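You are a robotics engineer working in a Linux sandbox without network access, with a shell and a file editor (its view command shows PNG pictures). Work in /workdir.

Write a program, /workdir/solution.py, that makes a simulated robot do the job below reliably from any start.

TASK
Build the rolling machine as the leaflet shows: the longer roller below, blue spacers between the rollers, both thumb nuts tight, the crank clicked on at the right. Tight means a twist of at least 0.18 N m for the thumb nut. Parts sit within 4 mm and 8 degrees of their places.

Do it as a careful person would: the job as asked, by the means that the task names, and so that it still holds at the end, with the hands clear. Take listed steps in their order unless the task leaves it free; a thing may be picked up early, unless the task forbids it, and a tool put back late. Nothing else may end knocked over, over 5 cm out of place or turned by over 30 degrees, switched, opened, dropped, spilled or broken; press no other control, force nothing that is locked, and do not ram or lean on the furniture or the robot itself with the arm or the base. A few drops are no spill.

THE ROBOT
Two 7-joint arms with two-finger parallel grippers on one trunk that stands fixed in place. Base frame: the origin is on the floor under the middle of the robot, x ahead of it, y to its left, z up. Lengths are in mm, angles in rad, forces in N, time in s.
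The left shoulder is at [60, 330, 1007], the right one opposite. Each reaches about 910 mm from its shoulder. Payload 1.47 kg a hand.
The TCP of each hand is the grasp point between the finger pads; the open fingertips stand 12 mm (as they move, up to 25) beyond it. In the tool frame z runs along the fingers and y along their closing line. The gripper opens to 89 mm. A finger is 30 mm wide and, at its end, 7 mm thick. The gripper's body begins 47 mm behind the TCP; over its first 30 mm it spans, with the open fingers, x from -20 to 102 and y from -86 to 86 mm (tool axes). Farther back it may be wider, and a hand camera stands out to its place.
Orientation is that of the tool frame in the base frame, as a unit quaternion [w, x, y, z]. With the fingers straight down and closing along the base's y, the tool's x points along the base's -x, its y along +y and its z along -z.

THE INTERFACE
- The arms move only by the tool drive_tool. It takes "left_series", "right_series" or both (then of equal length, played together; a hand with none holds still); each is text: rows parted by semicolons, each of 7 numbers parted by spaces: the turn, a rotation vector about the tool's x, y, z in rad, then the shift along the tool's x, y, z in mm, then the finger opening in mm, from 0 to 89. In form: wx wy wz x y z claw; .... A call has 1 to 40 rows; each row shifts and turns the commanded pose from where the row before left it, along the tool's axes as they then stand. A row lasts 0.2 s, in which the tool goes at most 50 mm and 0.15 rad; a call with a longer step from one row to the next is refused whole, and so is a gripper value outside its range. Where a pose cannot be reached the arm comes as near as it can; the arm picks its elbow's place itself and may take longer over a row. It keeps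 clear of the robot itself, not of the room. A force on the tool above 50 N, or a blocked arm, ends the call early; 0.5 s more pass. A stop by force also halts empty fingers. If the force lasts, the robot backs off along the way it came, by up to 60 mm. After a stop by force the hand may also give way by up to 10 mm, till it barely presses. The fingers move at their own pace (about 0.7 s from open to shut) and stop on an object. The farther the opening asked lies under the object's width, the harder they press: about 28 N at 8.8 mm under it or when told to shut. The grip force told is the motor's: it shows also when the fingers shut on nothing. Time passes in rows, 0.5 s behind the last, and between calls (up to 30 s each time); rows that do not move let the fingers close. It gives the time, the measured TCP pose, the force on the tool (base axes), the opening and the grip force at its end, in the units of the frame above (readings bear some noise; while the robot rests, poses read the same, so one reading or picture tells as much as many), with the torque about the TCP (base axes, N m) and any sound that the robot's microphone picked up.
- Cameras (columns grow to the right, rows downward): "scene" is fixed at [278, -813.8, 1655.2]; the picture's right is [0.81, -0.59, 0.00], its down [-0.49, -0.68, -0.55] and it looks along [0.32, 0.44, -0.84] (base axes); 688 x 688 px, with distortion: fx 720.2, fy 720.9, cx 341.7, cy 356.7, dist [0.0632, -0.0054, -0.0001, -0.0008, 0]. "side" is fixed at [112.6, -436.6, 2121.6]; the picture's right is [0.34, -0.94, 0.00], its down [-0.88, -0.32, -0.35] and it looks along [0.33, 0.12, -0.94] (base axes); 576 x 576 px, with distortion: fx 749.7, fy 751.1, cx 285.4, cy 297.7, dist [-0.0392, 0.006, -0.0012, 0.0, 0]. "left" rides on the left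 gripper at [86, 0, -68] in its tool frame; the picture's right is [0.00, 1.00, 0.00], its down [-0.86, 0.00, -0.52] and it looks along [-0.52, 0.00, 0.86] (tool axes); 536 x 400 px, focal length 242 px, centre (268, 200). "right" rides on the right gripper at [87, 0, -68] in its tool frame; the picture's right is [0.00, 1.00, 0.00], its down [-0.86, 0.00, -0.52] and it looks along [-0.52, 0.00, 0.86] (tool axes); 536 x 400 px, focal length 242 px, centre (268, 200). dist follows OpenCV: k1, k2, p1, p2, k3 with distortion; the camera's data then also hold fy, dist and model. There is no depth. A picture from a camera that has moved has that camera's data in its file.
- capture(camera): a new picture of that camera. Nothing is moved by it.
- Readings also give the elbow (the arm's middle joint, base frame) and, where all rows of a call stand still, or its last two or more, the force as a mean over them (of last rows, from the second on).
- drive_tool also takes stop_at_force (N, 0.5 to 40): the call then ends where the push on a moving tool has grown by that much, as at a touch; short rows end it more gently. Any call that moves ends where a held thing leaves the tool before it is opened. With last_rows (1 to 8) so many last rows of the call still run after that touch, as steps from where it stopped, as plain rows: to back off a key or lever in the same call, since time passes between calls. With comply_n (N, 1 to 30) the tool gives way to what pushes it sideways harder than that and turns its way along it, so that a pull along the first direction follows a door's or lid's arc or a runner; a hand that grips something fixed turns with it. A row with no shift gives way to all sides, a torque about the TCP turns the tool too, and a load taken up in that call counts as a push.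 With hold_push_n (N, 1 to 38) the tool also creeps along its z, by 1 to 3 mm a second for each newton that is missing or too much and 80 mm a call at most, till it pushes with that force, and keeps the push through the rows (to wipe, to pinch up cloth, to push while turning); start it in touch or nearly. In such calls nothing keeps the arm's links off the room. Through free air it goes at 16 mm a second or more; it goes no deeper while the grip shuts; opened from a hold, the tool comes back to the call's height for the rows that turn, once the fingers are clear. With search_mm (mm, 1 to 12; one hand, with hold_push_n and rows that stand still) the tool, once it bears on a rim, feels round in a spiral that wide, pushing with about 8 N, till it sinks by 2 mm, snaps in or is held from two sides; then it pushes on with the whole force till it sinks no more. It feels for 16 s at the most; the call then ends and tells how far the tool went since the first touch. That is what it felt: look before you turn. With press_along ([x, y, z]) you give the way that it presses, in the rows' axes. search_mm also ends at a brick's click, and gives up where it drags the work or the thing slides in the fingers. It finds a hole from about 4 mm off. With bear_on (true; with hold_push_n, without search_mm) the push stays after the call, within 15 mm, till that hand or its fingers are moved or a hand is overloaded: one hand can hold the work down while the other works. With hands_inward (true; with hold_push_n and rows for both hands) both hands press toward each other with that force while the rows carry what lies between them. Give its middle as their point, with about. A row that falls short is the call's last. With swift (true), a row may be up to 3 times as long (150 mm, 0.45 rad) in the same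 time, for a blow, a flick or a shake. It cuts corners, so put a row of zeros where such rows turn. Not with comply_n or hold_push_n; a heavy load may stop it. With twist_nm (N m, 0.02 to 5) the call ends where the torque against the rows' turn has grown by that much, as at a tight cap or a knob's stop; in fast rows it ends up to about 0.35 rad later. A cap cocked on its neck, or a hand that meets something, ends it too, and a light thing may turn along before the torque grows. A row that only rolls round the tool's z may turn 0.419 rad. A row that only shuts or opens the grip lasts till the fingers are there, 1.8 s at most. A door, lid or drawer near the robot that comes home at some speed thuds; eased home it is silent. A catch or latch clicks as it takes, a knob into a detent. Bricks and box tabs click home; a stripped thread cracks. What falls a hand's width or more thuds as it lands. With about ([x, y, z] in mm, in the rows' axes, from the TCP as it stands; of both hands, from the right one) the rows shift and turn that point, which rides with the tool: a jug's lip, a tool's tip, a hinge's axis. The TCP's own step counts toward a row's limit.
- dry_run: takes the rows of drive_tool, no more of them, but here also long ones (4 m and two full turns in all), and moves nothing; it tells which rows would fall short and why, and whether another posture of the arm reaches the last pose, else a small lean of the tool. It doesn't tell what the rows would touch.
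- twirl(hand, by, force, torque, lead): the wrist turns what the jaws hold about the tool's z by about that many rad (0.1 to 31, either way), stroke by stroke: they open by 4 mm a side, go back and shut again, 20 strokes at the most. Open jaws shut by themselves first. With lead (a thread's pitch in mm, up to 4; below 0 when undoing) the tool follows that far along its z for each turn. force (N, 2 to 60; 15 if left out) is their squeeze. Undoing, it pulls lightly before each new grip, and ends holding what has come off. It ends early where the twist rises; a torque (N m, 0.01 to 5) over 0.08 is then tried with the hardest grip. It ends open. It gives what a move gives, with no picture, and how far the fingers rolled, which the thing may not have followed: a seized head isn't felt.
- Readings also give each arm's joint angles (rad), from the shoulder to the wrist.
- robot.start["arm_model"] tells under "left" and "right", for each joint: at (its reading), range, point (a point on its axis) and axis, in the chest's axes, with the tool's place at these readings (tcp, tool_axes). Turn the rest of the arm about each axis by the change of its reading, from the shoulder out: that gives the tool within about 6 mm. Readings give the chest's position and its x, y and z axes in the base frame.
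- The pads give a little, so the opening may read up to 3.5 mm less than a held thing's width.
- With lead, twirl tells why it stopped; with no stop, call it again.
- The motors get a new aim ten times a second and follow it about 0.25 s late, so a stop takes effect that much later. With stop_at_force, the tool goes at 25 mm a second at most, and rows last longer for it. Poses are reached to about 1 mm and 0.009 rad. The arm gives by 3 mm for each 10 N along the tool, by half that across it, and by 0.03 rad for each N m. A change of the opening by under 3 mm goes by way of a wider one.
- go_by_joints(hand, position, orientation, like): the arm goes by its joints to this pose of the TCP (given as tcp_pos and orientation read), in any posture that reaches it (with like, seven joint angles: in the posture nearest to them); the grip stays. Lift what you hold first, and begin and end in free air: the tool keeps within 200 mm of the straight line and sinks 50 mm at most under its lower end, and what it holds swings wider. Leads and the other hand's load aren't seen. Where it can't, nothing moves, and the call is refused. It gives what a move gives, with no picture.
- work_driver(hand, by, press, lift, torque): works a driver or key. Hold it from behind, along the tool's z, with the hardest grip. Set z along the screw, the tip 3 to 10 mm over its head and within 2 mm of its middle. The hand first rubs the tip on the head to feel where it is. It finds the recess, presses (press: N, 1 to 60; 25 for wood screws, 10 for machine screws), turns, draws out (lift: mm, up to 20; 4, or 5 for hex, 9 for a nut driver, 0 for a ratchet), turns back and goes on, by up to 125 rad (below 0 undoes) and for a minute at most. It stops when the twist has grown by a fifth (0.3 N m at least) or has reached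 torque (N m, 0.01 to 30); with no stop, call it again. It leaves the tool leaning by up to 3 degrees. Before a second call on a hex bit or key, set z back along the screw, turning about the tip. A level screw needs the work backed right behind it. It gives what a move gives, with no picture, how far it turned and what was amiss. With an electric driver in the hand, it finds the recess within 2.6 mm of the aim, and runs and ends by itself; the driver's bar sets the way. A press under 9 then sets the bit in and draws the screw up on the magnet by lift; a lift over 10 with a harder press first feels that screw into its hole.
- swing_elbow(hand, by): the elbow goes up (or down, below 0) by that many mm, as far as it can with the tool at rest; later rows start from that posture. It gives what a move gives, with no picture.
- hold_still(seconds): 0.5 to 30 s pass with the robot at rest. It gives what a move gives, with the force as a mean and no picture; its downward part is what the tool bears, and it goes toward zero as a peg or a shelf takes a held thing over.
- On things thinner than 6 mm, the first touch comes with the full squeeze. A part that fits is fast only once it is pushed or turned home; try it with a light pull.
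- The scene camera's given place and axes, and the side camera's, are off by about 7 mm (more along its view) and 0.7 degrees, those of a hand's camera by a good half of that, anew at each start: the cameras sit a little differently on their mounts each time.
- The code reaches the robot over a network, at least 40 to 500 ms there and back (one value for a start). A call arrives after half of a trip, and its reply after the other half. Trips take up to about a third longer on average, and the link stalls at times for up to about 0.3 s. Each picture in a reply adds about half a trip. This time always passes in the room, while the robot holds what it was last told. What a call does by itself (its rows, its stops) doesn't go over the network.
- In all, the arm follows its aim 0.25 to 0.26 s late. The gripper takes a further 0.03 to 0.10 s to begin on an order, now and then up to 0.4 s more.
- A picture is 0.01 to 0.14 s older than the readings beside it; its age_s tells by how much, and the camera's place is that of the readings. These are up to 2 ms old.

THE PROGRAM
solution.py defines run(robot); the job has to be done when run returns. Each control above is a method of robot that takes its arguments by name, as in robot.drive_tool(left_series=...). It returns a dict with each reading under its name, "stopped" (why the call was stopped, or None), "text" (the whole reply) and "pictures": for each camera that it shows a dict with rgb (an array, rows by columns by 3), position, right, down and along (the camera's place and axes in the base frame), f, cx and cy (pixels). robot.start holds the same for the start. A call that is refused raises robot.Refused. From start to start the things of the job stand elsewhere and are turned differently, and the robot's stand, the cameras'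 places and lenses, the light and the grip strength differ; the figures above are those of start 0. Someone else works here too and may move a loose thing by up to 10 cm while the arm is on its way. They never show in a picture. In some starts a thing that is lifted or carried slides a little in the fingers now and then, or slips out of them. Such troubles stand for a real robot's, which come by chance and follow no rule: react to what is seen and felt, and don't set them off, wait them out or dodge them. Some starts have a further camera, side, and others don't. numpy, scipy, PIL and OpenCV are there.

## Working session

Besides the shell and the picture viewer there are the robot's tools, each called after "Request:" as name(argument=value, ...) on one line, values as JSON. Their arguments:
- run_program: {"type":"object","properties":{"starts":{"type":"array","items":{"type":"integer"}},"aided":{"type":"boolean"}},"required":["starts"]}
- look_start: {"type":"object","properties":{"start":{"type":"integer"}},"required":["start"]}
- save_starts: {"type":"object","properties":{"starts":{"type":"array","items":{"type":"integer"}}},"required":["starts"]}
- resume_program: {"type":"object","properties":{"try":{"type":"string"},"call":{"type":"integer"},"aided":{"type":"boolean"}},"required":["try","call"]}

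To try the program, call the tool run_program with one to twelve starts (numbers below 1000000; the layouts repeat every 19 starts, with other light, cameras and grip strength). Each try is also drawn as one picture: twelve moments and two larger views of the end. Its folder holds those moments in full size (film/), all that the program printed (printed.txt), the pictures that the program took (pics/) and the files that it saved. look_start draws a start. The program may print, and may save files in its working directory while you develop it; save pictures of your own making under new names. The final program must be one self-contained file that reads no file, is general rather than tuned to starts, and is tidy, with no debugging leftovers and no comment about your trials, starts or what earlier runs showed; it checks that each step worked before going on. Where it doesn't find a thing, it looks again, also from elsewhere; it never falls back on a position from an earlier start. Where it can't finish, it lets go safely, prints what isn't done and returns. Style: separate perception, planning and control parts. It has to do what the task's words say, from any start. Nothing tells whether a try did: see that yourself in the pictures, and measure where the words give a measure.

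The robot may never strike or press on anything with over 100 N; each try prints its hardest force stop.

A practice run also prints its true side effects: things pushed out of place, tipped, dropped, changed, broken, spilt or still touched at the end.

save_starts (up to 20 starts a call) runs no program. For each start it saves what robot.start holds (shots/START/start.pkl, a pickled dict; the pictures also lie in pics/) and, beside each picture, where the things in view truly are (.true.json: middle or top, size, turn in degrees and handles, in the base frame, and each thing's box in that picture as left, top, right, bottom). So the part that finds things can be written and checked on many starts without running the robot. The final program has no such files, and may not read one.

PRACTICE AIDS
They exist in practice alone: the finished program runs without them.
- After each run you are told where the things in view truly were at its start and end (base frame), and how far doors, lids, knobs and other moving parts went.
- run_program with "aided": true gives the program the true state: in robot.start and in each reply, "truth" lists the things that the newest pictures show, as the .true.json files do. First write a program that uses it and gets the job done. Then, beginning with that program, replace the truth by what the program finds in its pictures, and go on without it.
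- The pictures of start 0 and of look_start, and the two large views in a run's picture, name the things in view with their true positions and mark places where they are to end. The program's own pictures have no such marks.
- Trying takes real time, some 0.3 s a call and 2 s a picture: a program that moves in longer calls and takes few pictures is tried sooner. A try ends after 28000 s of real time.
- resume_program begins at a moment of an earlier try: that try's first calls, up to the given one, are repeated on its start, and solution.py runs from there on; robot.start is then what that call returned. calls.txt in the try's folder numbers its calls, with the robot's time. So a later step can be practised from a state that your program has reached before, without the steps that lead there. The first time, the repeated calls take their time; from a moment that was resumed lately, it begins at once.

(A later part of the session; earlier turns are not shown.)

Request:
run_program(starts=[16,17,19,20,21,22,23,24], aided=true)

```text
start 16: the program ran to its end; ended at 851 s after 342 calls; force stops 0; side effects: none; picture: runs/014_start16/film.png
truly, at the start (base frame, mm): drive roller middle [372.0, -47.0, 762.0], turned 173.0 degrees; plain roller middle [443.0, -46.0, 762.0], turned 173.0 degrees; bridge plate middle [522.0, -56.0, 764.0], turned -97.0 degrees; feed plate middle [616.0, -67.0, 768.0], turned -97.0 degrees; gap spacer middle [377.0, -381.0, 747.0], turned -26.0 degrees; pressure block middle [341.0, -321.0, 749.0], turned 171.0 degrees; gap spacer middle [449.0, -415.0, 747.0], turned -71.0 degrees; pressure block middle [425.0, -485.0, 749.0], turned -7.0 degrees; crank middle [553.0, -428.0, 761.0], turned -88.0 degrees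; thumb nut middle [335.0, -557.0, 747.0], turned -86.0 degrees; thumb nut middle [382.0, -443.0, 747.0], turned -67.0 degrees; parts rack middle [504.0, -54.0, 750.0], turned -97.0 degrees; chimney middle [455.0, 198.0, 771.0], turned -90.0 degrees; roof spot middle [370.0, 205.0, 746.0], turned -90.0 degrees; roof spot middle [310.0, 205.0, 746.0], turned -90.0 degrees; window panel middle [465.0, 229.0, 767.0], turned -90.0 degrees
truly, at the end (base frame, mm): drive roller middle [511.0, -258.0, 810.0], turned 180.0 degrees; plain roller middle [511.0, -251.0, 840.0], turned 180.0 degrees; bridge plate middle [509.0, -251.0, 871.0], turned -90.0 degrees; feed plate middle [457.0, -249.0, 826.0], turned -90.0 degrees; gap spacer middle [510.0, -333.0, 825.0], turned -90.0 degrees; pressure block middle [510.0, -333.0, 857.0], turned 90.0 degrees; gap spacer middle [510.0, -167.0, 825.0], turned -90.0 degrees; pressure block middle [510.0, -167.0, 857.0], turned 90.0 degrees; crank middle [509.0, -367.0, 789.0], turned 180.0 degrees; thumb nut middle [529.0, -167.0, 882.0], turned -57.0 degrees; thumb nut middle [491.0, -333.0, 882.0], turned -67.0 degrees; door panel middle [465.0, 329.0, 776.0], turned -90.0 degrees; roof spot middle [310.0, 325.0, 746.0], turned -90.0 degrees; roof spot middle [310.0, 265.0, 746.0], turned -90.0 degrees; roof spot middle [370.0, 325.0, 746.0], turned -90.0 degrees; roof spot middle [370.0, 265.0, 746.0], turned -90.0 degrees
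The left pressure block: it slipped out of the fingers.
The machine is built.

start 17: the program ran to its end; ended at 1021 s after 375 calls; force stops 0; side effects: none; picture: runs/014_start17/film.png
truly, at the start (base frame, mm): drive roller middle [411.0, -63.0, 762.0], turned 170.0 degrees; plain roller middle [482.0, -65.0, 762.0], turned 170.0 degrees; bridge plate middle [560.0, -78.0, 764.0], turned -100.0 degrees; feed plate middle [653.0, -94.0, 768.0], turned -100.0 degrees; gap spacer middle [476.0, -397.0, 747.0], turned -5.0 degrees; pressure block middle [407.0, -356.0, 749.0], turned -142.0 degrees; gap spacer middle [541.0, -502.0, 747.0], turned -53.0 degrees; pressure block middle [711.0, -240.0, 749.0], turned -141.0 degrees; crank middle [739.0, -508.0, 761.0], turned -90.0 degrees; thumb nut middle [538.0, -551.0, 747.0], turned -20.0 degrees; thumb nut middle [427.0, -581.0, 747.0], turned -119.0 degrees; parts rack middle [542.0, -75.0, 750.0], turned -100.0 degrees; roof spot middle [410.0, 155.0, 746.0], turned -90.0 degrees; chimney middle [555.0, 148.0, 771.0], turned -90.0 degrees; roof spot middle [470.0, 155.0, 746.0], turned -90.0 degrees; window panel middle [565.0, 179.0, 767.0], turned -90.0 degrees
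truly, at the end (base frame, mm): drive roller middle [610.0, -308.0, 810.0], turned 180.0 degrees; plain roller middle [611.0, -300.0, 840.0], turned 180.0 degrees; bridge plate middle [611.0, -300.0, 871.0], turned -90.0 degrees; feed plate middle [558.0, -299.0, 826.0], turned -90.0 degrees; gap spacer middle [610.0, -383.0, 825.0], turned 88.0 degrees; pressure block middle [610.0, -217.0, 856.0], turned -90.0 degrees; gap spacer middle [609.0, -217.0, 825.0], turned -90.0 degrees; pressure block middle [610.0, -383.0, 856.0], turned -90.0 degrees; crank middle [609.0, -417.0, 789.0], turned 179.0 degrees; thumb nut middle [591.0, -383.0, 882.0], turned -18.0 degrees; thumb nut middle [629.0, -217.0, 882.0], turned -120.0 degrees; roof spot middle [410.0, 275.0, 746.0], turned -90.0 degrees; roof spot middle [410.0, 215.0, 746.0], turned -90.0 degrees; roof spot middle [470.0, 275.0, 746.0], turned -90.0 degrees; roof spot middle [470.0, 215.0, 746.0], turned -90.0 degrees; roof spot middle [410.0, 155.0, 746.0], turned -90.0 degrees
The crank: it slipped out of the fingers.
The machine is built.

start 19: the program ran to its end; ended at 1015 s after 412 calls; force stops 0; side effects: none; picture: runs/014_start19/film.png
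truly, at the start (base frame, mm): drive roller middle [466.0, -67.0, 762.0], turned 168.0 degrees; plain roller middle [537.0, -72.0, 762.0], turned 168.0 degrees; bridge plate middle [614.0, -89.0, 764.0], turned -102.0 degrees; feed plate middle [707.0, -109.0, 768.0], turned -102.0 degrees; gap spacer middle [472.0, -472.0, 747.0], turned -122.0 degrees; pressure block middle [677.0, -565.0, 749.0], turned 69.0 degrees; gap spacer middle [533.0, -530.0, 747.0], turned -67.0 degrees; pressure block middle [588.0, -504.0, 749.0], turned 180.0 degrees; crank middle [770.0, -568.0, 761.0], turned 136.0 degrees; thumb nut middle [428.0, -659.0, 747.0], turned -89.0 degrees; thumb nut middle [554.0, -575.0, 747.0], turned -61.0 degrees; parts rack middle [597.0, -85.0, 750.0], turned -102.0 degrees; roof spot middle [410.0, 155.0, 746.0], turned -90.0 degrees; chimney middle [555.0, 148.0, 771.0], turned -90.0 degrees; roof spot middle [470.0, 155.0, 746.0], turned -90.0 degrees
truly, at the end (base frame, mm): drive roller middle [610.0, -308.0, 810.0], turned -180.0 degrees; plain roller middle [610.0, -299.0, 840.0], turned -180.0 degrees; bridge plate middle [611.0, -299.0, 871.0], turned -90.0 degrees; feed plate middle [557.0, -301.0, 826.0], turned -90.0 degrees; gap spacer middle [610.0, -217.0, 825.0], turned -90.0 degrees; pressure block middle [610.0, -383.0, 856.0], turned 90.0 degrees; gap spacer middle [610.0, -383.0, 825.0], turned 90.0 degrees; pressure block middle [610.0, -217.0, 856.0], turned -90.0 degrees; crank middle [610.0, -417.0, 789.0], turned 180.0 degrees; thumb nut middle [629.0, -217.0, 882.0], turned -96.0 degrees; thumb nut middle [591.0, -383.0, 882.0], turned -51.0 degrees; roof spot middle [410.0, 275.0, 746.0], turned -90.0 degrees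; roof spot middle [410.0, 215.0, 746.0], turned -90.0 degrees; roof spot middle [470.0, 275.0, 746.0], turned -90.0 degrees; roof spot middle [470.0, 215.0, 746.0], turned -90.0 degrees; roof spot middle [410.0, 155.0, 746.0], turned -90.0 degrees
The left spacer: it slipped out of the fingers.
The right pressure block: it slipped out of the fingers.
The machine is built.

start 20: the program ran to its end; ended at 981 s after 393 calls; force stops 0; side effects: none; picture: runs/014_start20/film.png
truly, at the start (base frame, mm): drive roller middle [503.0, -33.0, 762.0], turned 171.0 degrees; plain roller middle [573.0, -35.0, 762.0], turned 171.0 degrees; bridge plate middle [651.0, -47.0, 764.0], turned -99.0 degrees; feed plate middle [745.0, -63.0, 768.0], turned -99.0 degrees; gap spacer middle [462.0, -512.0, 747.0], turned -121.0 degrees; pressure block middle [526.0, -431.0, 749.0], turned 23.0 degrees; gap spacer middle [407.0, -522.0, 747.0], turned -120.0 degrees; pressure block middle [765.0, -356.0, 749.0], turned -143.0 degrees; crank middle [614.0, -555.0, 761.0], turned 139.0 degrees; thumb nut middle [539.0, -478.0, 747.0], turned -73.0 degrees; thumb nut middle [538.0, -602.0, 747.0], turned -175.0 degrees; chimney middle [555.0, 148.0, 771.0], turned -90.0 degrees; roof spot middle [470.0, 155.0, 746.0], turned -90.0 degrees; roof spot middle [410.0, 155.0, 746.0], turned -90.0 degrees; parts rack middle [634.0, -44.0, 750.0], turned -99.0 degrees; window panel middle [565.0, 179.0, 767.0], turned -90.0 degrees
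truly, at the end (base frame, mm): drive roller middle [610.0, -308.0, 810.0], turned 180.0 degrees; plain roller middle [610.0, -300.0, 840.0], turned 180.0 degrees; bridge plate middle [610.0, -299.0, 871.0], turned -89.0 degrees; feed plate middle [557.0, -299.0, 826.0], turned -90.0 degrees; gap spacer middle [610.0, -383.0, 825.0], turned -89.0 degrees; pressure block middle [610.0, -383.0, 856.0], turned 90.0 degrees; gap spacer middle [610.0, -217.0, 825.0], turned -89.0 degrees; pressure block middle [610.0, -217.0, 856.0], turned -90.0 degrees; crank middle [610.0, -417.0, 789.0], turned 159.0 degrees; thumb nut middle [629.0, -217.0, 882.0], turned -81.0 degrees; thumb nut middle [591.0, -383.0, 882.0], turned -169.0 degrees; roof spot middle [410.0, 275.0, 746.0], turned -90.0 degrees; roof spot middle [410.0, 215.0, 746.0], turned -90.0 degrees; roof spot middle [470.0, 275.0, 746.0], turned -90.0 degrees; roof spot middle [470.0, 215.0, 746.0], turned -90.0 degrees; roof spot middle [410.0, 155.0, 746.0], turned -90.0 degrees
The right spacer: the hand met something.
The right spacer: it slipped out of the fingers.
The crank: the arm doesn't get there.
The machine is built.

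start 21: the program ran to its end; ended at 1013 s after 364 calls; force stops 0; side effects: none; picture: runs/014_start21/film.png
truly, at the start (base frame, mm): drive roller middle [329.0, -52.0, 762.0], turned -167.0 degrees; plain roller middle [395.0, -27.0, 762.0], turned -167.0 degrees; bridge plate middle [472.0, -10.0, 764.0], turned -77.0 degrees; feed plate middle [565.0, 12.0, 768.0], turned -77.0 degrees; gap spacer middle [382.0, -332.0, 747.0], turned -106.0 degrees; pressure block middle [330.0, -258.0, 749.0], turned 68.0 degrees; gap spacer middle [457.0, -400.0, 747.0], turned 37.0 degrees; pressure block middle [383.0, -433.0, 749.0], turned -23.0 degrees; crank middle [521.0, -412.0, 761.0], turned -73.0 degrees; thumb nut middle [313.0, -571.0, 747.0], turned 119.0 degrees; thumb nut middle [454.0, -496.0, 747.0], turned -94.0 degrees; parts rack middle [455.0, -14.0, 750.0], turned -77.0 degrees
truly, at the end (base frame, mm): drive roller middle [510.0, -258.0, 810.0], turned -180.0 degrees; plain roller middle [511.0, -250.0, 840.0], turned -180.0 degrees; bridge plate middle [510.0, -251.0, 871.0], turned -90.0 degrees; feed plate middle [457.0, -249.0, 826.0], turned -90.0 degrees; gap spacer middle [510.0, -167.0, 825.0], turned 90.0 degrees; pressure block middle [510.0, -333.0, 856.0], turned 90.0 degrees; gap spacer middle [510.0, -333.0, 825.0], turned 90.0 degrees; pressure block middle [510.0, -167.0, 856.0], turned 90.0 degrees; crank middle [510.0, -367.0, 789.0], turned 180.0 degrees; thumb nut middle [529.0, -167.0, 882.0], turned 149.0 degrees; thumb nut middle [491.0, -333.0, 882.0], turned 152.0 degrees; door panel middle [465.0, 329.0, 776.0], turned -90.0 degrees; roof spot middle [310.0, 325.0, 746.0], turned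 -90.0 degrees; roof spot middle [310.0, 265.0, 746.0], turned -90.0 degrees; roof spot middle [370.0, 325.0, 746.0], turned -90.0 degrees; roof spot middle [370.0, 265.0, 746.0], turned -90.0 degrees
The machine is built.

start 22: the program ran to its end; ended at 988 s after 344 calls; force stops 0; side effects: none; picture: runs/014_start22/film.png
truly, at the start (base frame, mm): drive roller middle [436.0, -70.0, 762.0], turned -164.0 degrees; plain roller middle [500.0, -42.0, 762.0], turned -164.0 degrees; bridge plate middle [577.0, -20.0, 764.0], turned -74.0 degrees; feed plate middle [668.0, 6.0, 768.0], turned -74.0 degrees; gap spacer middle [406.0, -420.0, 747.0], turned 63.0 degrees; pressure block middle [552.0, -453.0, 749.0], turned -47.0 degrees; gap spacer middle [343.0, -515.0, 747.0], turned -124.0 degrees; pressure block middle [548.0, -535.0, 749.0], turned 131.0 degrees; crank middle [692.0, -443.0, 761.0], turned -120.0 degrees; thumb nut middle [472.0, -496.0, 747.0], turned -94.0 degrees; thumb nut middle [460.0, -543.0, 747.0], turned -101.0 degrees; roof spot middle [360.0, 155.0, 746.0], turned -90.0 degrees; chimney middle [505.0, 148.0, 771.0], turned -90.0 degrees; roof spot middle [420.0, 155.0, 746.0], turned -90.0 degrees
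truly, at the end (base frame, mm): drive roller middle [560.0, -308.0, 810.0], turned 180.0 degrees; plain roller middle [560.0, -300.0, 840.0], turned 180.0 degrees; bridge plate middle [560.0, -301.0, 871.0], turned -90.0 degrees; feed plate middle [507.0, -300.0, 826.0], turned -90.0 degrees; gap spacer middle [560.0, -383.0, 825.0], turned 90.0 degrees; pressure block middle [560.0, -383.0, 856.0], turned 90.0 degrees; gap spacer middle [560.0, -217.0, 825.0], turned -90.0 degrees; pressure block middle [560.0, -217.0, 856.0], turned 90.0 degrees; crank middle [559.0, -417.0, 789.0], turned 180.0 degrees; thumb nut middle [579.0, -217.0, 882.0], turned -44.0 degrees; thumb nut middle [541.0, -383.0, 882.0], turned 60.0 degrees; roof spot middle [360.0, 275.0, 746.0], turned -90.0 degrees; roof spot middle [360.0, 215.0, 746.0], turned -90.0 degrees; roof spot middle [420.0, 275.0, 746.0], turned -90.0 degrees; door panel middle [515.0, 279.0, 776.0], turned -90.0 degrees; roof spot middle [420.0, 215.0, 746.0], turned -90.0 degrees
The machine is built.

start 23: the program ran to its end; ended at 888 s after 345 calls; force stops 0; side effects: none; picture: runs/014_start23/film.png
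truly, at the start (base frame, mm): drive roller middle [533.0, 8.0, 762.0], turned -179.0 degrees; plain roller middle [603.0, 19.0, 762.0], turned -179.0 degrees; bridge plate middle [682.0, 21.0, 764.0], turned -89.0 degrees; feed plate middle [777.0, 23.0, 768.0], turned -89.0 degrees; gap spacer middle [493.0, -348.0, 747.0], turned -40.0 degrees; pressure block middle [682.0, -521.0, 749.0], turned 132.0 degrees; gap spacer middle [517.0, -495.0, 747.0], turned -107.0 degrees; pressure block middle [608.0, -530.0, 749.0], turned 0.0 degrees; crank middle [780.0, -467.0, 761.0], turned -97.0 degrees; thumb nut middle [591.0, -592.0, 747.0], turned -77.0 degrees; thumb nut middle [607.0, -442.0, 747.0], turned -97.0 degrees; chimney middle [605.0, 198.0, 771.0], turned -90.0 degrees; roof spot middle [460.0, 205.0, 746.0], turned -90.0 degrees; parts rack middle [664.0, 21.0, 750.0], turned -89.0 degrees; roof spot middle [520.0, 205.0, 746.0], turned -90.0 degrees; window panel middle [615.0, 229.0, 767.0], turned -90.0 degrees
truly, at the end (base frame, mm): drive roller middle [660.0, -258.0, 810.0], turned 180.0 degrees; plain roller middle [660.0, -250.0, 840.0], turned -180.0 degrees; bridge plate middle [661.0, -251.0, 871.0], turned -90.0 degrees; feed plate middle [608.0, -250.0, 826.0], turned -90.0 degrees; gap spacer middle [660.0, -167.0, 825.0], turned -90.0 degrees; pressure block middle [660.0, -167.0, 857.0], turned 90.0 degrees; gap spacer middle [660.0, -333.0, 825.0], turned -90.0 degrees; pressure block middle [660.0, -333.0, 857.0], turned 90.0 degrees; crank middle [659.0, -367.0, 789.0], turned 180.0 degrees; thumb nut middle [679.0, -167.0, 882.0], turned -77.0 degrees; thumb nut middle [641.0, -333.0, 882.0], turned -132.0 degrees; roof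 spot middle [460.0, 325.0, 746.0], turned -90.0 degrees; roof spot middle [460.0, 265.0, 746.0], turned -90.0 degrees; roof spot middle [460.0, 205.0, 746.0], turned -90.0 degrees; roof spot middle [520.0, 325.0, 746.0], turned -90.0 degrees; roof spot middle [520.0, 265.0, 746.0], turned -90.0 degrees
The machine is built.

start 24: the program ran to its end; ended at 1171 s after 425 calls; force stops 0; side effects: none; picture: runs/014_start24/film.png
truly, at the start (base frame, mm): drive roller middle [487.0, -126.0, 762.0], turned -163.0 degrees; plain roller middle [551.0, -96.0, 762.0], turned -163.0 degrees; bridge plate middle [627.0, -73.0, 764.0], turned -73.0 degrees; feed plate middle [718.0, -45.0, 768.0], turned -73.0 degrees; gap spacer middle [388.0, -456.0, 747.0], turned -88.0 degrees; pressure block middle [759.0, -374.0, 749.0], turned 61.0 degrees; gap spacer middle [512.0, -520.0, 747.0], turned 120.0 degrees; pressure block middle [516.0, -562.0, 749.0], turned -91.0 degrees; crank middle [664.0, -508.0, 761.0], turned -117.0 degrees; thumb nut middle [407.0, -625.0, 747.0], turned -98.0 degrees; thumb nut middle [486.0, -622.0, 747.0], turned -75.0 degrees; roof spot middle [410.0, 275.0, 746.0], turned -90.0 degrees; roof spot middle [470.0, 275.0, 746.0], turned -90.0 degrees
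truly, at the end (base frame, mm): drive roller middle [610.0, -308.0, 810.0], turned -180.0 degrees; plain roller middle [610.0, -299.0, 840.0], turned -180.0 degrees; bridge plate middle [611.0, -301.0, 871.0], turned -90.0 degrees; feed plate middle [557.0, -300.0, 826.0], turned -90.0 degrees; gap spacer middle [610.0, -217.0, 825.0], turned -90.0 degrees; pressure block middle [610.0, -383.0, 857.0], turned -90.0 degrees; gap spacer middle [610.0, -383.0, 825.0], turned 90.0 degrees; pressure block middle [610.0, -217.0, 856.0], turned -90.0 degrees; crank middle [609.0, -417.0, 789.0], turned -180.0 degrees; thumb nut middle [629.0, -217.0, 882.0], turned -101.0 degrees; thumb nut middle [591.0, -383.0, 882.0], turned -70.0 degrees; roof spot middle [410.0, 275.0, 746.0], turned -90.0 degrees; roof spot middle [410.0, 215.0, 746.0], turned -90.0 degrees; roof spot middle [470.0, 275.0, 746.0], turned -90.0 degrees; roof spot middle [470.0, 215.0, 746.0], turned -90.0 degrees; roof spot middle [410.0, 155.0, 746.0], turned -90.0 degrees
The left spacer: it slipped out of the fingers.
The right spacer: none is known that can be taken.
The right pressure block: it has slid in the fingers.
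The machine is built.
```

```bash
cd /workdir; sed -n '/STEP (spacer -1/,/STEP (plain/p' runs/014_start20/log.txt | grep -v SHOW | cut -c1-260 | head -70
```

```text
STEP (spacer -1)
  plan spacer <[ 462.7 -512.6  739.6] [  0.    0.  150.2]> <[ 462.7 -512.6  770.6] [173.9 -46.3   0. ]> 14 30
      #92 drive_tool 16  t 166.90 (464.50 -513.90 838.90) F (0.10 -0.70 0.90) M (-0.06 0.01 0.02) w 30.30 0.20 q [-2.2 -0.5  1.8  2.3  0.7  0.9 -0.4]  
      #93 SHOT 24
  seen spacer 1.00 0.90 <[ 0.1  0.5 -0.1] [ 0.   0.  -0.3]>
      #94 drive_tool 4 {'stop_at_force': 8.0} t 169.20 (462.20 -514.00 801.60) F (-0.40 -0.10 -0.30) M (-0.01 0.01 0.01) w 30.30 0.10 q [-2.4 -0.6  1.9  2.3  0.8  0.8 -0.5]  
      #95 SHOT 25
  seen spacer 1.00 0.88 <[ 0.1 -0.2 -0.2] [ 0.   0.  -0.4]>
      #96 drive_tool 1 {'stop_at_force': 8.0} t 170.60 (461.80 -511.90 794.80) F (0.90 -0.50 0.00) M (-0.03 0.02 -0.03) w 30.30 0.00 q [-2.4 -0.6  1.9  2.3  0.8  0.8 -0.5]  
      #97 drive_tool 1 {'stop_at_force': 8.0} t 171.40 (461.90 -511.80 794.70) F (-0.30 0.00 -0.80) M (-0.02 0.00 0.01) w 30.30 0.00 q [-2.4 -0.6  1.9  2.3  0.8  0.8 -0.5]  
      #98 drive_tool 3 {'stop_at_force': 5} t 172.90 (461.60 -513.00 770.50) F (0.10 0.40 0.40) M (0.00 0.01 0.01) w 30.30 0.00 q [-2.4 -0.6  2.   2.3  0.9  0.7 -0.5]  
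      #99 drive_tool 1 {'stop_at_force': 8.0} t 173.70 (461.50 -512.80 770.60) F (-0.10 0.20 0.20) M (-0.02 -0.02 -0.04) w 30.30 0.00 q [-2.4 -0.6  2.   2.3  0.9  0.7 -0.5]  
      #100 drive_tool 1 {'stop_at_force': 8.0} t 174.40 (461.50 -512.90 770.60) F (-0.10 0.40 0.20) M (-0.01 0.03 -0.01) w 30.30 0.20 q [-2.4 -0.6  2.   2.3  0.9  0.7 -0.5]  
      #101 drive_tool 1  t 175.60 (462.20 -512.20 770.60) F (1.40 0.60 -0.10) M (-0.01 -0.04 -0.03) w 13.80 24.00 q [-2.4 -0.6  2.   2.3  0.9  0.8 -0.5]  
  gripped 13.80 <[0.4 0.4 0.3] [ 0.2 -0.1 -0.3]>
      #102 drive_tool 3 {'stop_at_force': 12} t 177.20 (461.10 -512.60 794.20) F (0.60 -0.40 0.10) M (0.00 0.05 0.02) w 13.80 23.90 q [-2.4 -0.6  1.9  2.3  0.8  0.8 -0.5]  
      #103 drive_tool 4 {'stop_at_force': 8.0} t 179.40 (460.10 -511.40 834.10) F (0.60 0.00 -0.60) M (-0.01 -0.01 0.02) w 13.80 24.00 q [-2.2 -0.5  1.8  2.3  0.7  0.9 -0.4]  
      #104 drive_tool 6  t 181.90 (610.50 -383.00 938.90) F (0.20 -0.30 0.10) M (0.00 -0.02 0.02) w 13.80 23.30 q [-2.3 -0.6  2.   1.7  0.6  1.2 -0.5]  
      #105 drive_tool 2 {'stop_at_force': 8.0} t 184.00 (611.40 -381.90 919.00) F (0.20 0.00 -0.10) M (-0.02 0.01 0.03) w 13.80 24.60 q [-2.3 -0.6  2.   1.7  0.6  1.2 -0.5]  
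      #106 SHOT 26
  in hand 26 0.92 <[ 0.1 -0.   0.3] [-0.  0.  0.]> 0.30 1.00 <[-1.3  0.   1.7] [0.  0.1 0.1]> 0.04
  frame 0.97 357 <[0.1 0.1 0.1] [0.  0.  0.1]>
      #107 drive_tool 3 {'stop_at_force': 8.0} t 186.10 (612.00 -381.70 897.60) F (0.10 -1.20 -0.60) M (-0.02 0.00 0.02) w 13.80 24.20 q [-2.3 -0.6  2.   1.8  0.6  1.1 -0.5]  
      #108 drive_tool 1 {'stop_at_force': 8.0} t 186.90 (610.90 -382.70 898.60) F (0.30 0.30 0.70) M (-0.03 0.00 0.00) w 13.80 23.60 q [-2.3 -0.6  2.   1.8  0.6  1.1 -0.5]  
  above <[ 0.3 -0.1  0.2] [ 0.1 -0.1  0.1]>
      #109 drive_tool 8 {'stop_at_force': 6} t 189.10 (609.70 -382.90 889.90) F (0.70 0.00 0.10) M (-0.04 -0.05 0.00) w 13.80 23.80 q [-2.3 -0.6  2.   1.8  0.6  1.1 -0.5]  
  pushed 8.81 of 7.00
      #110 drive_tool 1  t 190.00 (609.70 -383.00 889.80) F (-0.30 -0.80 -0.30) M (-0.01 -0.02 0.00) w 19.80 0.00 q [-2.3 -0.6  2.   1.8  0.6  1.1 -0.5]  
      #111 drive_tool 1  t 191.00 (609.70 -382.90 889.90) F (-0.70 0.40 1.00) M (-0.03 0.02 -0.02) w 13.30 23.70 q [-2.3 -0.6  2.   1.8  0.6  1.1 -0.5]  
      #112 drive_tool 1 {'stop_at_force': 15} t 192.20 (609.80 -382.80 890.00) F (0.10 -0.20 0.20) M (-0.05 0.01 0.00) w 12.80 23.50 q [-2.3 -0.6  2.   1.8  0.6  1.1 -0.5] stopped in row 1 (right hand): the force on the tool changed by as much as was asked; th
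MISHAP spacer -1 the hand met something
      #113 drive_tool 4 {'stop_at_force': 15} t 193.40 (609.80 -383.10 891.40) F (0.00 0.40 0.00) M (0.03 0.03 -0.03) w 0.00 18.80 q [-2.3 -0.6  2.   1.8  0.6  1.1 -0.5] stopped in row 2 (right hand): the force on the tool changed by as much as was asked; the 
MISHAP spacer -1 it slipped out of the fingers
      #114 drive_tool 1  t 194.80 (610.30 -383.70 890.20) F (0.30 0.20 0.00) M (0.01 0.02 0.01) w 20.00 0.00 q [-2.3 -0.6  2.   1.8  0.6  1.1 -0.5]  
      #115 drive_tool 13  t 198.10 (611.60 -435.20 899.40) F (-0.40 -0.70 -0.20) M (0.01 0.00 -0.02) w 88.80 0.00 q [-2.3 -0.9  1.8  1.7  0.9  1.3  0.8]  
      #116 SHOT 27
  presence spacer -1 0.88
      #117 drive_tool 1  t 199.10 (610.50 -435.20 899.60) F (-1.00 0.50 -0.20) M (0.02 -0.04 -0.01) w 88.80 0.00 q [-2.3 -0.9  1.8  1.7  0.9  1.3  0.8]  
      #118 SHOT 28
  presence spacer -1 0.90
MARK 118
STEP (plain roller 0)
```

```bash
cd /workdir; sed -n '/STEP (crank/,$p' runs/014_start20/log.txt | grep -v SHOW | cut -c1-280 | head -50; sed -n '/STEP (spacer 1/,/STEP (bridge/p' runs/014_start24/log.txt | grep -vE "^ +#|SHOW" | cut -c1-220
```

```text
STEP (crank 0)
  plan crank <[ 630.9 -569.3  739.9] [  0.    0.  138.8]> <[ 630.9 -569.3  766.9] [ 63.4 168.5   0. ]> 22 38 <[ 571.3 -546.3  739.8] [  0.    0.  -11.2]> <[ 571.3 -546.3  739.8] [  0.    0.  -11.2]>
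      #319 drive_tool 31  t 828.10 (631.30 -566.60 837.60) F (-0.80 -0.20 -0.20) M (-0.01 0.02 0.04) w 37.60 0.10 q [-3.1 -0.7  2.5  1.5  0.5  1.  -3.1]  
      #320 SHOT 59
  seen crank 0.79 0.86 <[1.  0.1 0. ] [ 0.   0.  -0.3]>
      #321 drive_tool 5 {'stop_at_force': 8.0} t 829.90 (632.30 -564.40 822.40) F (0.60 -1.00 0.20) M (-0.01 -0.01 -0.02) w 37.60 0.10 q [-3.1 -0.8  2.5  1.5  0.5  1.  -3.1]  {'right hand out of reach, approached as far as the arm can': 'row 3 (row 3: joint 1, 7 at its end (1 is 
      #322 SHOT 60
  seen crank 0.74 0.86 <[ 0.2 -0.4 -0.1] [0. 0. 0.]>
      #323 drive_tool 4 {'stop_at_force': 8.0} t 831.50 (631.00 -564.40 813.80) F (-1.00 -0.40 0.90) M (-0.01 0.00 -0.02) w 37.60 0.10 q [-3.1 -0.8  2.5  1.5  0.5  1.  -3.1]  {'right hand out of reach, approached as far as the arm can': 'row 2 (row 2: joint 1, 7 at its end (1 is 
      #324 drive_tool 3 {'stop_at_force': 8.0} t 832.50 (631.50 -563.30 806.50) F (0.50 0.80 -0.70) M (0.00 0.00 -0.03) w 37.60 0.20 q [-3.1 -0.8  2.5  1.5  0.5  1.  -3.1]  {'right hand out of reach, approached as far as the arm can': 'row 2 (row 2: joint 1, 7 at its end (1 is at
MISHAP crank 0 the arm doesn't get there
      #325 drive_tool 4 {'stop_at_force': 15} t 834.50 (632.80 -566.10 838.80) F (0.80 0.50 0.10) M (0.03 0.02 -0.01) w 38.20 0.00 q [-3.  -0.7  2.5  1.5  0.5  1.  -3.1]  
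      #326 drive_tool 31  t 841.50 (543.70 -605.90 955.80) F (0.20 0.30 -0.20) M (-0.01 0.01 0.01) w 88.00 0.10 q [-2.3 -1.2  1.5  1.9  0.9  1.2  0.5]  
      #327 SHOT 61
      #328 drive_tool 13  t 845.00 (570.20 -545.30 943.70) F (0.40 0.20 -0.50) M (-0.01 -0.04 0.02) w 88.00 0.10 q [-2.2 -0.6  1.6  2.1  1.2  0.8 -1.3]  
      #329 SHOT 62
      #330 drive_tool 5  t 846.80 (432.30 -543.60 969.30) F (-0.60 0.40 -0.30) M (-0.01 0.01 0.00) w 88.00 0.00 q [-2.  -0.7  1.2  2.2  0.8  1.3 -1.1]  
      #331 SHOT 63
      #332 drive_tool 7  t 849.00 (429.90 -318.40 967.50) F (0.60 -0.20 -0.20) M (0.04 0.01 -0.02) w 88.00 0.10 q [-1.4 -1.1  1.   2.4  0.9  1.5 -0.7]  
      #333 SHOT 64
      #334 drive_tool 7  t 851.10 (450.50 -95.80 962.20) F (0.50 -0.40 -0.40) M (0.01 -0.01 0.04) w 88.00 0.10 q [-1.2 -1.2  1.2  2.1  1.1  1.6 -0.2]  
      #335 SHOT 65
      #336 drive_tool 4  t 852.70 (565.20 -102.60 934.50) F (0.50 0.10 0.30) M (-0.01 0.00 -0.02) w 88.00 0.10 q [-1.4 -1.3  1.4  2.1  1.4  1.2 -0.3]  
      #337 drive_tool 5 {'stop_at_force': 8.0} t 854.90 (565.20 -102.20 976.10) F (-0.40 -0.40 -0.10) M (0.00 0.01 -0.02) w 88.00 0.10 q [-1.4 -1.3  1.3  2.   1.3  1.3 -0.3]  
      #338 drive_tool 8  t 857.10 (510.90 -402.20 1069.00) F (-0.20 0.00 0.30) M (-0.04 -0.01 0.00) w 88.00 0.10 q [-1.6 -1.   1.   2.2  1.1  1.4 -0.9]  
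      #339 go_by_joints 1  t 860.20 (511.00 -400.40 1069.60) F (0.40 -0.40 0.50) M (-0.02 0.03 -0.01) w 88.00 0.00 q [ 0.5 -0.5 -0.6  2.3 -0.3  0.8  0.1]  
      #340 drive_tool 11  t 863.00 (561.80 -98.90 937.30) F (0.40 0.10 0.60) M (0.00 0.03 0.03) w 88.00 0.10 q [ 0.6  0.1 -0.1  2.2 -0.4  0.5  0.8]  
      #341 SHOT 66
      #342 drive_tool 7  t 865.20 (625.90 -316.50 972.00) F (-0.70 -0.40 -1.10) M (-0.01 0.04 -0.02) w 88.00 0.00 q [ 0.3  0.1 -0.3  2.   0.   0.7 -0. ]  
      #343 SHOT 67
survey ((crank <[ 630.6 -568.9  740. ] [  0.    0.  138.8]> 0.66))
  plan crank <[ 630.6 -568.9  740. ] [  0.    0.  138.8]> <[ 630.6 -568.9  767. ] [168.5 -63.3   0. ]> 22 38 <[ 571.3 -546.3  739.8] [  0.    0.  -11.2]> <[ 571.3 -546.3  739.8] [  0.    0.  -11.2]>
      #344 drive_tool 8  t 897.60 (630.20 -568.10 835.80) F (-0.40 -0.10 -0.60) M (0.01 -0.02 -0.01) w 37.40 0.00 q [-0.   0.7 -0.5  1.5  0.3  1.   0.1]  
      #345 SHOT 68
  seen crank 0.72 0.88 <[-0.9  1.1 -0.2] [ 0.   0.  -0.2]>
      #346 drive_tool 4 {'stop_at_force': 8.0} t 900.10 (632.20 -571.50 798.10) F (0.70 0.60 0.30) M (0.01 0.00 0.04) w 37.40 0.10 q [-0.1  0.8 -0.4  1.5  0.4  0.9  0.1]  
      #347 SHOT 69
  seen crank 0.57 0.86 <[ 0.2 -0.9 -0.4] [0.  0.  0.2]>
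      #348 drive_tool 1 {'stop_at_force': 8.0} t 901.60 (631.70 -570.80 790.40) F (0.10 0.20 -0.40) M (-0.02 0.02 -0.01) w 37.40 0.10 q [-0.1  0.8 -0.4  1.5  0.4  0.9  0.1]  
      #349 drive_tool 1 {'stop_at_force': 8.0} t 902.30 (630.20 -569.40 789.70) F (-1.20 -1.50 -0.40) M (0.00 -0.03 0.02) w 37.40 0.10 q [-0.1  0.8 -0.4  1.6  0.4  0.9  0.1]  
      #350 drive_tool 3 {'stop_at_force': 5} t 903.80 (629.50 -569.10 766.30) F (-0.80 -0.20 -0.80) M (-0.01 0.02 0.00) w 37.40 0.00 q [-0.1  0.8 -0.4  1.6  0.4  0.9  0.1]  
      #351 drive_tool 1 {'stop_at_force': 8.0} t 904.60 (630.10 -569.40 766.70) F (-0.60 0.10 0.40) M (0.01 -0.01 -0.02) w 37.40 0.10 q [-0.1  0.8 -0.4  1.6  0.4  0.9  0.1]  
      #352 drive_tool 1 {'stop_at_force': 8.0} t 905.40 (631.70 -568.70 766.90) F (0.70 0.90 0.10) M (0.02 -0.03 0.03) w 37.40 0.00 q [-0.1  0.8 -0.4  1.5  0.4  0.9  0.1]  
      #353 drive_tool 1  t 906.40 (631.60 -568.90 766.60) F (-0.20 -0.10 0.50) M (0.01 -0.03 -0.01) w 21.70 23.50 q [-0.1  0.8 -0.4  1.6  0.4  0.9  0.1]  
  gripped 21.70 <[-0.   0.8  0.1] [-0.4  0.   0. ]>
      #354 drive_tool 3 {'stop_at_force': 12} t 908.00 (630.90 -570.60 790.90) F (-0.30 -1.10 0.20) M (0.00 -0.04 0.02) w 21.70 24.30 q [-0.1  0.8 -0.4  1.5  0.4  0.9  0.1]  
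      #355 drive_tool 4 {'stop_at_force': 8.0} t 910.20 (631.60 -570.30 829.90) F (0.90 0.60 -0.50) M (-0.02 0.00 0.03) w 21.70 23.80 q [-0.1  0.7 -0.4  1.5  0.3  1.   0.1]  
      #356 drive_tool 21  t 915.00 (570.90 -548.00 830.00) F (0.20 0.60 0.10) M (0.00 0.00 -0.03) w 21.70 23.60 q [ 0.4  0.7 -1.   1.8  0.7  1.   2.5]  
      #357 drive_tool 4 {'stop_at_force': 8.0} t 917.10 (570.10 -548.20 791.70) F (0.60 -0.20 -1.40) M (0.02 0.05 0.03) w 21.70 24.40 q [ 0.4  0.8 -0.9  1.8  0.8  0.9  2.4]  
      #358 drive_tool 1 {'stop_at_force': 8.0} t 917.90 (570.90 -547.00 791.60) F (0.60 0.10 -0.90) M (0.00 0.01 0.00) w 21.70 24.10 q [ 0.4  0.8 -0.9  1.8  0.8  0.9  2.5]  
STEP (spacer 1)
  plan spacer <[ 390.4 -456.6  740.1] [0.  0.  3.3]> <[ 390.4 -456.6  771. ] [179.9   5.2   0. ]> 14 30
  seen spacer 0.97 0.90 <[-0.1  0.3 -0.1] [ 0.   0.  -1.2]>
  seen spacer 0.99 0.91 <[-0.  -0.2 -0.3] [ 0.   0.  -0.1]>
  gripped 13.90 <[ 0.   0.3 -0.7] [-0.3  0.2  0.1]>
  in hand 24 1.00 <[-0.2  0.2  0.2] [0.  0.3 0. ]> 0.03 1.00 <[-1.5  0.1  1.5] [ 0.1 -0.1 -0.2]> 0.18
  frame 0.99 378 <[ 0.2 -0.2 -0.5] [ 0.   0.  -0.1]>
  above <[0.  0.2 0. ] [ 0.  -0.4  0.1]>
  pushed 7.12 of 7.00
MISHAP spacer 1 it slipped out of the fingers
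  presence spacer 1 0.93
  presence spacer 1 0.87
MARK 82
STEP (spacer -1)
  plan spacer <[ 514.1 -519.4  740.1] [ 0.   0.  29.9]> <[ 514.1 -519.4  771. ] [173.9  46.4   0. ]> 14 30
  seen spacer 0.95 0.92 <[-0.3  0.1 -0.1] [ 0.   0.  -0.1]>
  seen spacer 0.43 0.00 <[-0.   0.  -0.1] [0. 0. 0.]>
MISHAP spacer -1 none is known that can be taken
survey ((spacer <[ 553.  -487.1  739.9] [ 0.   0.  32.8]> 0.85))
  plan spacer <[ 553.  -487.1  739.9] [ 0.   0.  32.8]> <[ 553.  -487.1  770.9] [172.7  50.8   0. ]> 14 30
  seen spacer 0.93 0.90 <[-0.2 -0.2 -0.1] [0.  0.  0.8]>
  seen spacer 0.92 0.92 <[-0.2 -0.  -0.2] [0.  0.  0.3]>
  gripped 14.00 <[-0.   0.5 -0.1] [-0.1 -0.  -0.2]>
  in hand 23 0.91 <[ 0.5 -0.   0.4] [ 0.   0.1 -0.1]> 0.63 0.92 <[-1.4 -0.1  2.2] [-0.  -1.1 -0.1]> 0.46
  frame 0.95 374 <[-0.3  0.4 -0.1] [ 0.  0. -0.]>
  above <[-0.4 -0.3 -0.3] [ 0.1 -0.  -0.3]>
  pushed 6.48 of 7.00
  presence spacer -1 0.87
MARK 132
STEP (plain roller 0)
  plan plain roller <[553.1 -95.5 761.7] [ 0.   0.  17.3]> <[554.5 -99.9 778.9] [ -99.3 -134.8  -13.1]> 28 46
  seen plain roller 0.65 0.92 <[ 0.5 -1.  -0.5] [ 0.   0.  -0.1]>
  seen plain roller 0.64 0.87 <[-0.3 -0.  -0.2] [0. 0. 0.]>
  gripped 27.60 <[-0.2 -0.3 -1.1] [-0.3 -0.2  0. ]>
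  in hand 219 0.78 <[ 0.9  1.5 -0.2] [ 0.   0.1 -0. ]> 0.77 0.80 <[ 1.   1.5 -0.8] [ 0.   0.1 -0. ]> 0.68
  frame 0.96 180 <[ 0.   0.2 -0.1] [0. 0. 0.]>
  above <[-0.2  0.  -0. ] [-0.1 -0.2 -0.3]>
  pushed 42.52 of 42.30
  presence plain roller -1 0.98
MARK 157
STEP (pressure block 1)
  plan pressure block <[ 517.5 -561.9  739.6] [  0.    0.  177.9]> <[ 517.5 -561.9  771.6] [180.   -3.3   0. ]> 14 30
  seen pressure block 0.93 0.85 <[ 0.2 -0.1 -0.1] [ 0.   0.  -1.7]>
  seen pressure block 0.95 0.88 <[-0.   0.3 -0.2] [0. 0. 2.]>
  gripped 14.10 <[-0.6  0.   0.2] [0.  0.1 0. ]>
  in hand 24 0.96 <[-0.4  0.4  0. ] [ 0.1  0.2 -0. ]> 0.29 0.88 <[-0.7  0.4  0.7] [0.1 1.1 0.1]> 0.25
  frame 1.00 270 <[ 0.   0.  -0.1] [ 0.  0. -0.]>
  above <[-0.5 -0.1 -0.6] [ 0.2 -0.2 -0.2]>
  pushed 7.32 of 8.00
  presence pressure block 1 0.89
MARK 184
STEP (pressure block -1)
  plan pressure block <[ 760.8 -374.5  739.5] [  0.    0.  153.1]> <[ 760.8 -374.5  771.5] [ 41.9 175.    0. ]> 14 30
  seen pressure block 0.95 0.83 <[ 0.1  0.1 -0.1] [ 0.   0.  -2.1]>
  seen pressure block 0.99 0.87 <[ 0.1  0.1 -0.3] [0.  0.  0.4]>
  gripped 14.20 <[ 0.4  0.3 -0.5] [ 0.1 -0.1 -0.2]>
  in hand 24 0.88 <[ 1.9 -0.   0.9] [ 0.  -0.5  0. ]> 2.14 0.88 <[ 1.9 -0.   1.3] [-0.1  1.   0. ]> 2.22
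  frame 0.90 250 <[-0.   0.4 -0.1] [0. 0. 0.]>
  above <[ 0.3 -0.6  0.4] [-0.  -0.1 -0.3]>
  pushed 3.62 of 8.00
  in hand 24 0.96 <[1.8 0.2 0.9] [-0.  -0.4  0.1]> 1.96 0.92 <[1.6 0.3 1.2] [-0.1  0.4  0.2]> 2.00
  frame 0.91 252 <[-0.4  0.3  0.1] [0. 0. 0.]>
  above <[ 0.5  0.5 -0.4] [ 0.1  0.  -0.2]>
  pushed 4.92 of 8.00
  in hand 25 0.92 <[ 2.1 -0.1  1.1] [-0.  -0.5 -0. ]> 2.36 0.92 <[ 0.9 -0.1  2.3] [-0.  -0.7  0. ]> 2.22
  frame 0.95 253 <[-0.2  0.3  0. ] [0. 0. 0.]>
MISHAP pressure block -1 it has slid in the fingers
  laid 25.48
  presence pressure block -1 0.12
survey ((pressure block <[ 761.1 -375.2  739.6] [  0.    0.  152.5]> 0.77))
  plan pressure block <[ 761.1 -375.2  739.6] [  0.    0.  152.5]> <[ 761.1 -375.2  771.6] [ 42.8 174.8   0. ]> 14 30
  seen pressure block 0.89 0.82 <[ 0.6  0.1 -0.1] [ 0.   0.  -0.5]>
  seen pressure block 0.91 0.87 <[-0.1  0.2 -0.3] [0.  0.  0.2]>
  gripped 14.10 <[ 0.1 -0.1 -0.7] [-0.2 -0.2 -0.1]>
  in hand 23 0.91 <[1.5 0.2 0.7] [ 0.1 -0.4 -0. ]> 1.71 0.91 <[1.1 0.2 1.1] [ 0.1 -0.7 -0.1]> 1.72
  frame 0.91 252 <[-0.5  0.4  0.1] [0. 0. 0.]>
  above <[ 0.9  0.  -0.4] [-0.2  0.1 -0.1]>
  pushed 3.62 of 8.00
  in hand 24 0.96 <[1.7 0.2 0.8] [ 0.1 -0.7 -0.1]> 1.89 0.96 <[1.5 0.3 0.9] [ 0.2 -1.9 -0.1]> 1.96
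  frame 0.92 253 <[-0.   0.4  0.1] [0. 0. 0.]>
  above <[-0.5 -0.1 -0.4] [ 0.1  0.1 -0.1]>
  pushed 4.68 of 8.00
  in hand 25 0.96 <[1.9 0.5 0.9] [ 0.1 -0.5 -0. ]> 2.09 0.96 <[1.4 0.6 1.4] [ 0.1 -0.5  0. ]> 2.12
  frame 0.78 251 <[-0.5  0.2 -0.2] [ 0.   0.  -0.1]>
  above <[0.6 0.  0.2] [ 0.1  0.2 -0.2]>
  pushed 3.48 of 8.00
  in hand 25 0.88 <[1.7 0.3 0.9] [ 0.1 -0.6 -0.1]> 1.99 0.92 <[0.8 0.4 1.8] [ 0.1 -1.2 -0.1]> 2.00
  frame 0.90 253 <[-0.3  0.4  0. ] [0. 0. 0.]>
  above <[-0.2 -0.2  0.2] [ 0.   0.3 -0.1]>
  pushed 8.84 of 8.00
  presence pressure block -1 0.86
MARK 288
STEP (bridge plate 0)
```

```bash
cd /workdir; for s in 16 17 19 24; do echo == $s; grep -v SHOW runs/014_start$s/log.txt | grep -B5 -A3 "MISHAP.*slipped" | cut -c1-130,190-330; done
```

```text
== 16
      #154 drive_tool 9 {'stop_at_force': 6} t 258.30 (510.70 -167.30 890.50) F (0.60 0.00 -0.40) M (0.01 0.01 0.02) w 13.80 21.90
  pushed 8.26 of 8.00
      #155 drive_tool 1  t 259.20 (510.90 -167.10 889.20) F (0.90 1.00 0.00) M (-0.05 -0.02 0.00) w 19.90 0.00 q [-0.7  0.2  1.1  
      #156 drive_tool 1  t 260.20 (510.80 -167.10 890.00) F (0.10 2.20 -0.40) M (-0.11 0.03 0.00) w 12.90 22.00 q [-0.7  0.2  1.1 
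      #157 drive_tool 1 {'stop_at_force': 15} t 261.30 (511.00 -167.40 891.30) F (0.90 0.30 1.60) M (-0.02 0.01 0.01) w 0.00 16.90ight hand): the force on the tool changed by as much as was asked; the commanded pose now lies on the row's line, as far along as the tool go
MISHAP pressure block 1 it slipped out of the fingers
      #158 drive_tool 1  t 262.30 (511.00 -167.60 889.90) F (0.20 -0.60 0.20) M (0.02 -0.01 0.00) w 20.10 0.00 q [-0.7  0.2  1.1  
      #159 drive_tool 3 {'stop_at_force': 15} t 264.00 (510.90 -167.90 920.10) F (-0.30 0.50 0.40) M (0.00 0.00 0.01) w 20.10 0.20
      #160 drive_tool 12  t 267.10 (510.70 -114.90 898.80) F (0.00 -0.30 -0.40) M (0.06 0.01 -0.04) w 88.70 0.00 q [-0.7  0.5  1.3
== 17
      #303 drive_tool 1  t 852.30 (740.90 -488.80 768.40) F (-0.40 0.40 0.40) M (0.03 0.03 0.00) w 21.50 28.50 q [-2.9 -1.3  2.1  
  gripped 21.50 <[-0.4  0.8  0.7] [-0.1  0.2 -0.1]>
      #304 drive_tool 3 {'stop_at_force': 12} t 854.10 (740.20 -488.60 792.80) F (-0.40 -0.20 -0.60) M (0.04 -0.01 -0.02) w 21.50 
      #305 drive_tool 4 {'stop_at_force': 8.0} t 856.50 (739.30 -488.50 831.40) F (-0.40 0.20 -0.60) M (0.00 -0.01 0.00) w 21.50 2
      #306 drive_tool 9  t 859.70 (572.70 -539.50 829.60) F (-0.20 0.20 -0.10) M (-0.01 0.00 0.00) w 0.00 22.70 q [-2.6 -0.8  2.  d thing left the tool; the commanded pose is now the measured one {'stopped in row 9 (right hand)': 'the held thing left the tool; the comman
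MISHAP crank 0 it slipped out of the fingers
      #307 drive_tool 1  t 860.90 (572.70 -539.60 829.60) F (0.40 0.30 -0.20) M (0.04 0.03 0.00) w 27.80 0.00 q [-2.6 -0.8  2.   1
      #308 drive_tool 9  t 863.50 (543.10 -605.00 957.80) F (0.80 -0.20 -0.10) M (0.00 -0.03 0.01) w 89.00 0.00 q [-2.3 -1.   1.5 
      #309 SHOT 59
== 19
      #65 drive_tool 1  t 131.90 (531.90 -529.10 770.90) F (-0.70 0.60 0.30) M (0.02 -0.02 0.00) w 13.90 28.50 q [-1.2  0.7  0.9  
  gripped 13.90 <[ 0.5 -0.1 -0.1] [ 0.   0.4 -0.1]>
      #66 drive_tool 3 {'stop_at_force': 12} t 133.40 (531.90 -529.50 796.00) F (0.60 0.10 -0.70) M (0.03 0.01 -0.01) w 13.90 27.9
      #67 drive_tool 4 {'stop_at_force': 8.0} t 135.60 (530.20 -529.50 835.80) F (0.20 -0.60 0.80) M (-0.01 0.01 -0.01) w 13.90 28
      #68 drive_tool 13  t 138.20 (493.80 -258.10 859.10) F (-0.80 0.00 1.20) M (-0.09 -0.07 -0.02) w 0.00 22.80 q [-1.1  0.2  1.3eld thing left the tool; the commanded pose is now the measured one {'stopped in row 11 (right hand)': 'the held thing left the tool; the com
MISHAP spacer 1 it slipped out of the fingers
      #69 drive_tool 1  t 139.10 (494.10 -259.90 857.60) F (1.20 0.50 0.20) M (0.04 0.01 0.03) w 20.10 0.00 q [-1.1  0.2  1.3  2.3
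      #70 drive_tool 11  t 142.10 (608.70 -167.00 898.70) F (0.60 0.00 0.00) M (-0.02 -0.01 -0.03) w 88.90 0.00 q [-0.6  0.8  1.2 
      #71 SHOT 21
--
      #204 drive_tool 1 {'stop_at_force': 8.0} t 363.00 (676.80 -564.20 771.00) F (0.10 -0.10 0.10) M (0.05 -0.01 0.00) w 30.20 0.
      #205 drive_tool 1 {'stop_at_force': 8.0} t 363.70 (676.40 -563.30 771.50) F (0.10 -0.80 0.20) M (0.00 0.01 0.01) w 30.20 0.1
      #206 drive_tool 1  t 364.90 (676.40 -563.30 771.50) F (-0.20 0.20 -0.70) M (0.01 0.01 0.03) w 14.00 28.50 q [-3.  -1.1  2.2 
  gripped 14.00 <[ 0.7  0.5 -0.5] [-0.2  0.2 -0.1]>
      #207 drive_tool 3 {'stop_at_force': 12} t 366.90 (675.90 -563.90 796.90) F (-0.10 -0.20 0.00) M (-0.04 0.03 -0.01) w 0.30 21 (right hand): the held thing left the tool; the commanded pose is now the measured one {'stopped in row 3 (right hand)': 'the held thing lef
MISHAP pressure block -1 it slipped out of the fingers
      #208 drive_tool 1  t 367.80 (675.90 -563.90 796.90) F (-1.40 -0.20 0.10) M (0.04 0.01 -0.01) w 19.90 0.00 q [-2.9 -1.1  2.2 
      #209 drive_tool 5 {'stop_at_force': 15} t 370.20 (679.80 -564.50 841.90) F (-0.20 -0.50 -0.30) M (-0.01 -0.01 0.00) w 19.90 
      #210 drive_tool 10  t 372.80 (539.00 -603.10 955.90) F (0.30 0.20 -0.30) M (0.00 0.00 -0.02) w 89.00 0.00 q [-2.3 -1.   1.5 
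== 24
  pushed 7.12 of 7.00
      #74 drive_tool 1  t 175.80 (612.20 -217.50 889.00) F (1.10 0.00 -0.50) M (0.00 0.00 -0.01) w 19.80 0.00 q [-2.1 -0.7  2.   1
      #75 drive_tool 1  t 177.20 (612.30 -217.40 889.20) F (0.00 -0.60 0.60) M (-0.06 -0.05 -0.03) w 14.00 23.50 q [-2.1 -0.7  2. 
      #76 drive_tool 1 {'stop_at_force': 15} t 178.40 (612.20 -217.30 889.20) F (5.70 -0.10 -11.30) M (-0.09 -0.02 -0.01) w 14.00 
      #77 drive_tool 4 {'stop_at_force': 15} t 179.80 (611.50 -218.20 891.10) F (-3.30 -0.60 1.80) M (-0.04 0.03 -0.02) w 0.00 19.(right hand): the force on the tool changed by as much as was asked; the commanded pose now lies on the row's line, as far along as the tool 
MISHAP spacer 1 it slipped out of the fingers
      #78 drive_tool 1  t 181.70 (611.40 -218.30 891.00) F (-0.70 0.20 0.10) M (0.00 -0.04 -0.01) w 19.80 0.00 q [-2.  -0.7  2.   
      #79 drive_tool 12  t 185.10 (612.70 -165.20 899.30) F (-0.20 1.30 -0.20) M (0.01 0.04 -0.01) w 88.80 0.00 q [-2.1 -0.6  2.3 
      #80 SHOT 22
```

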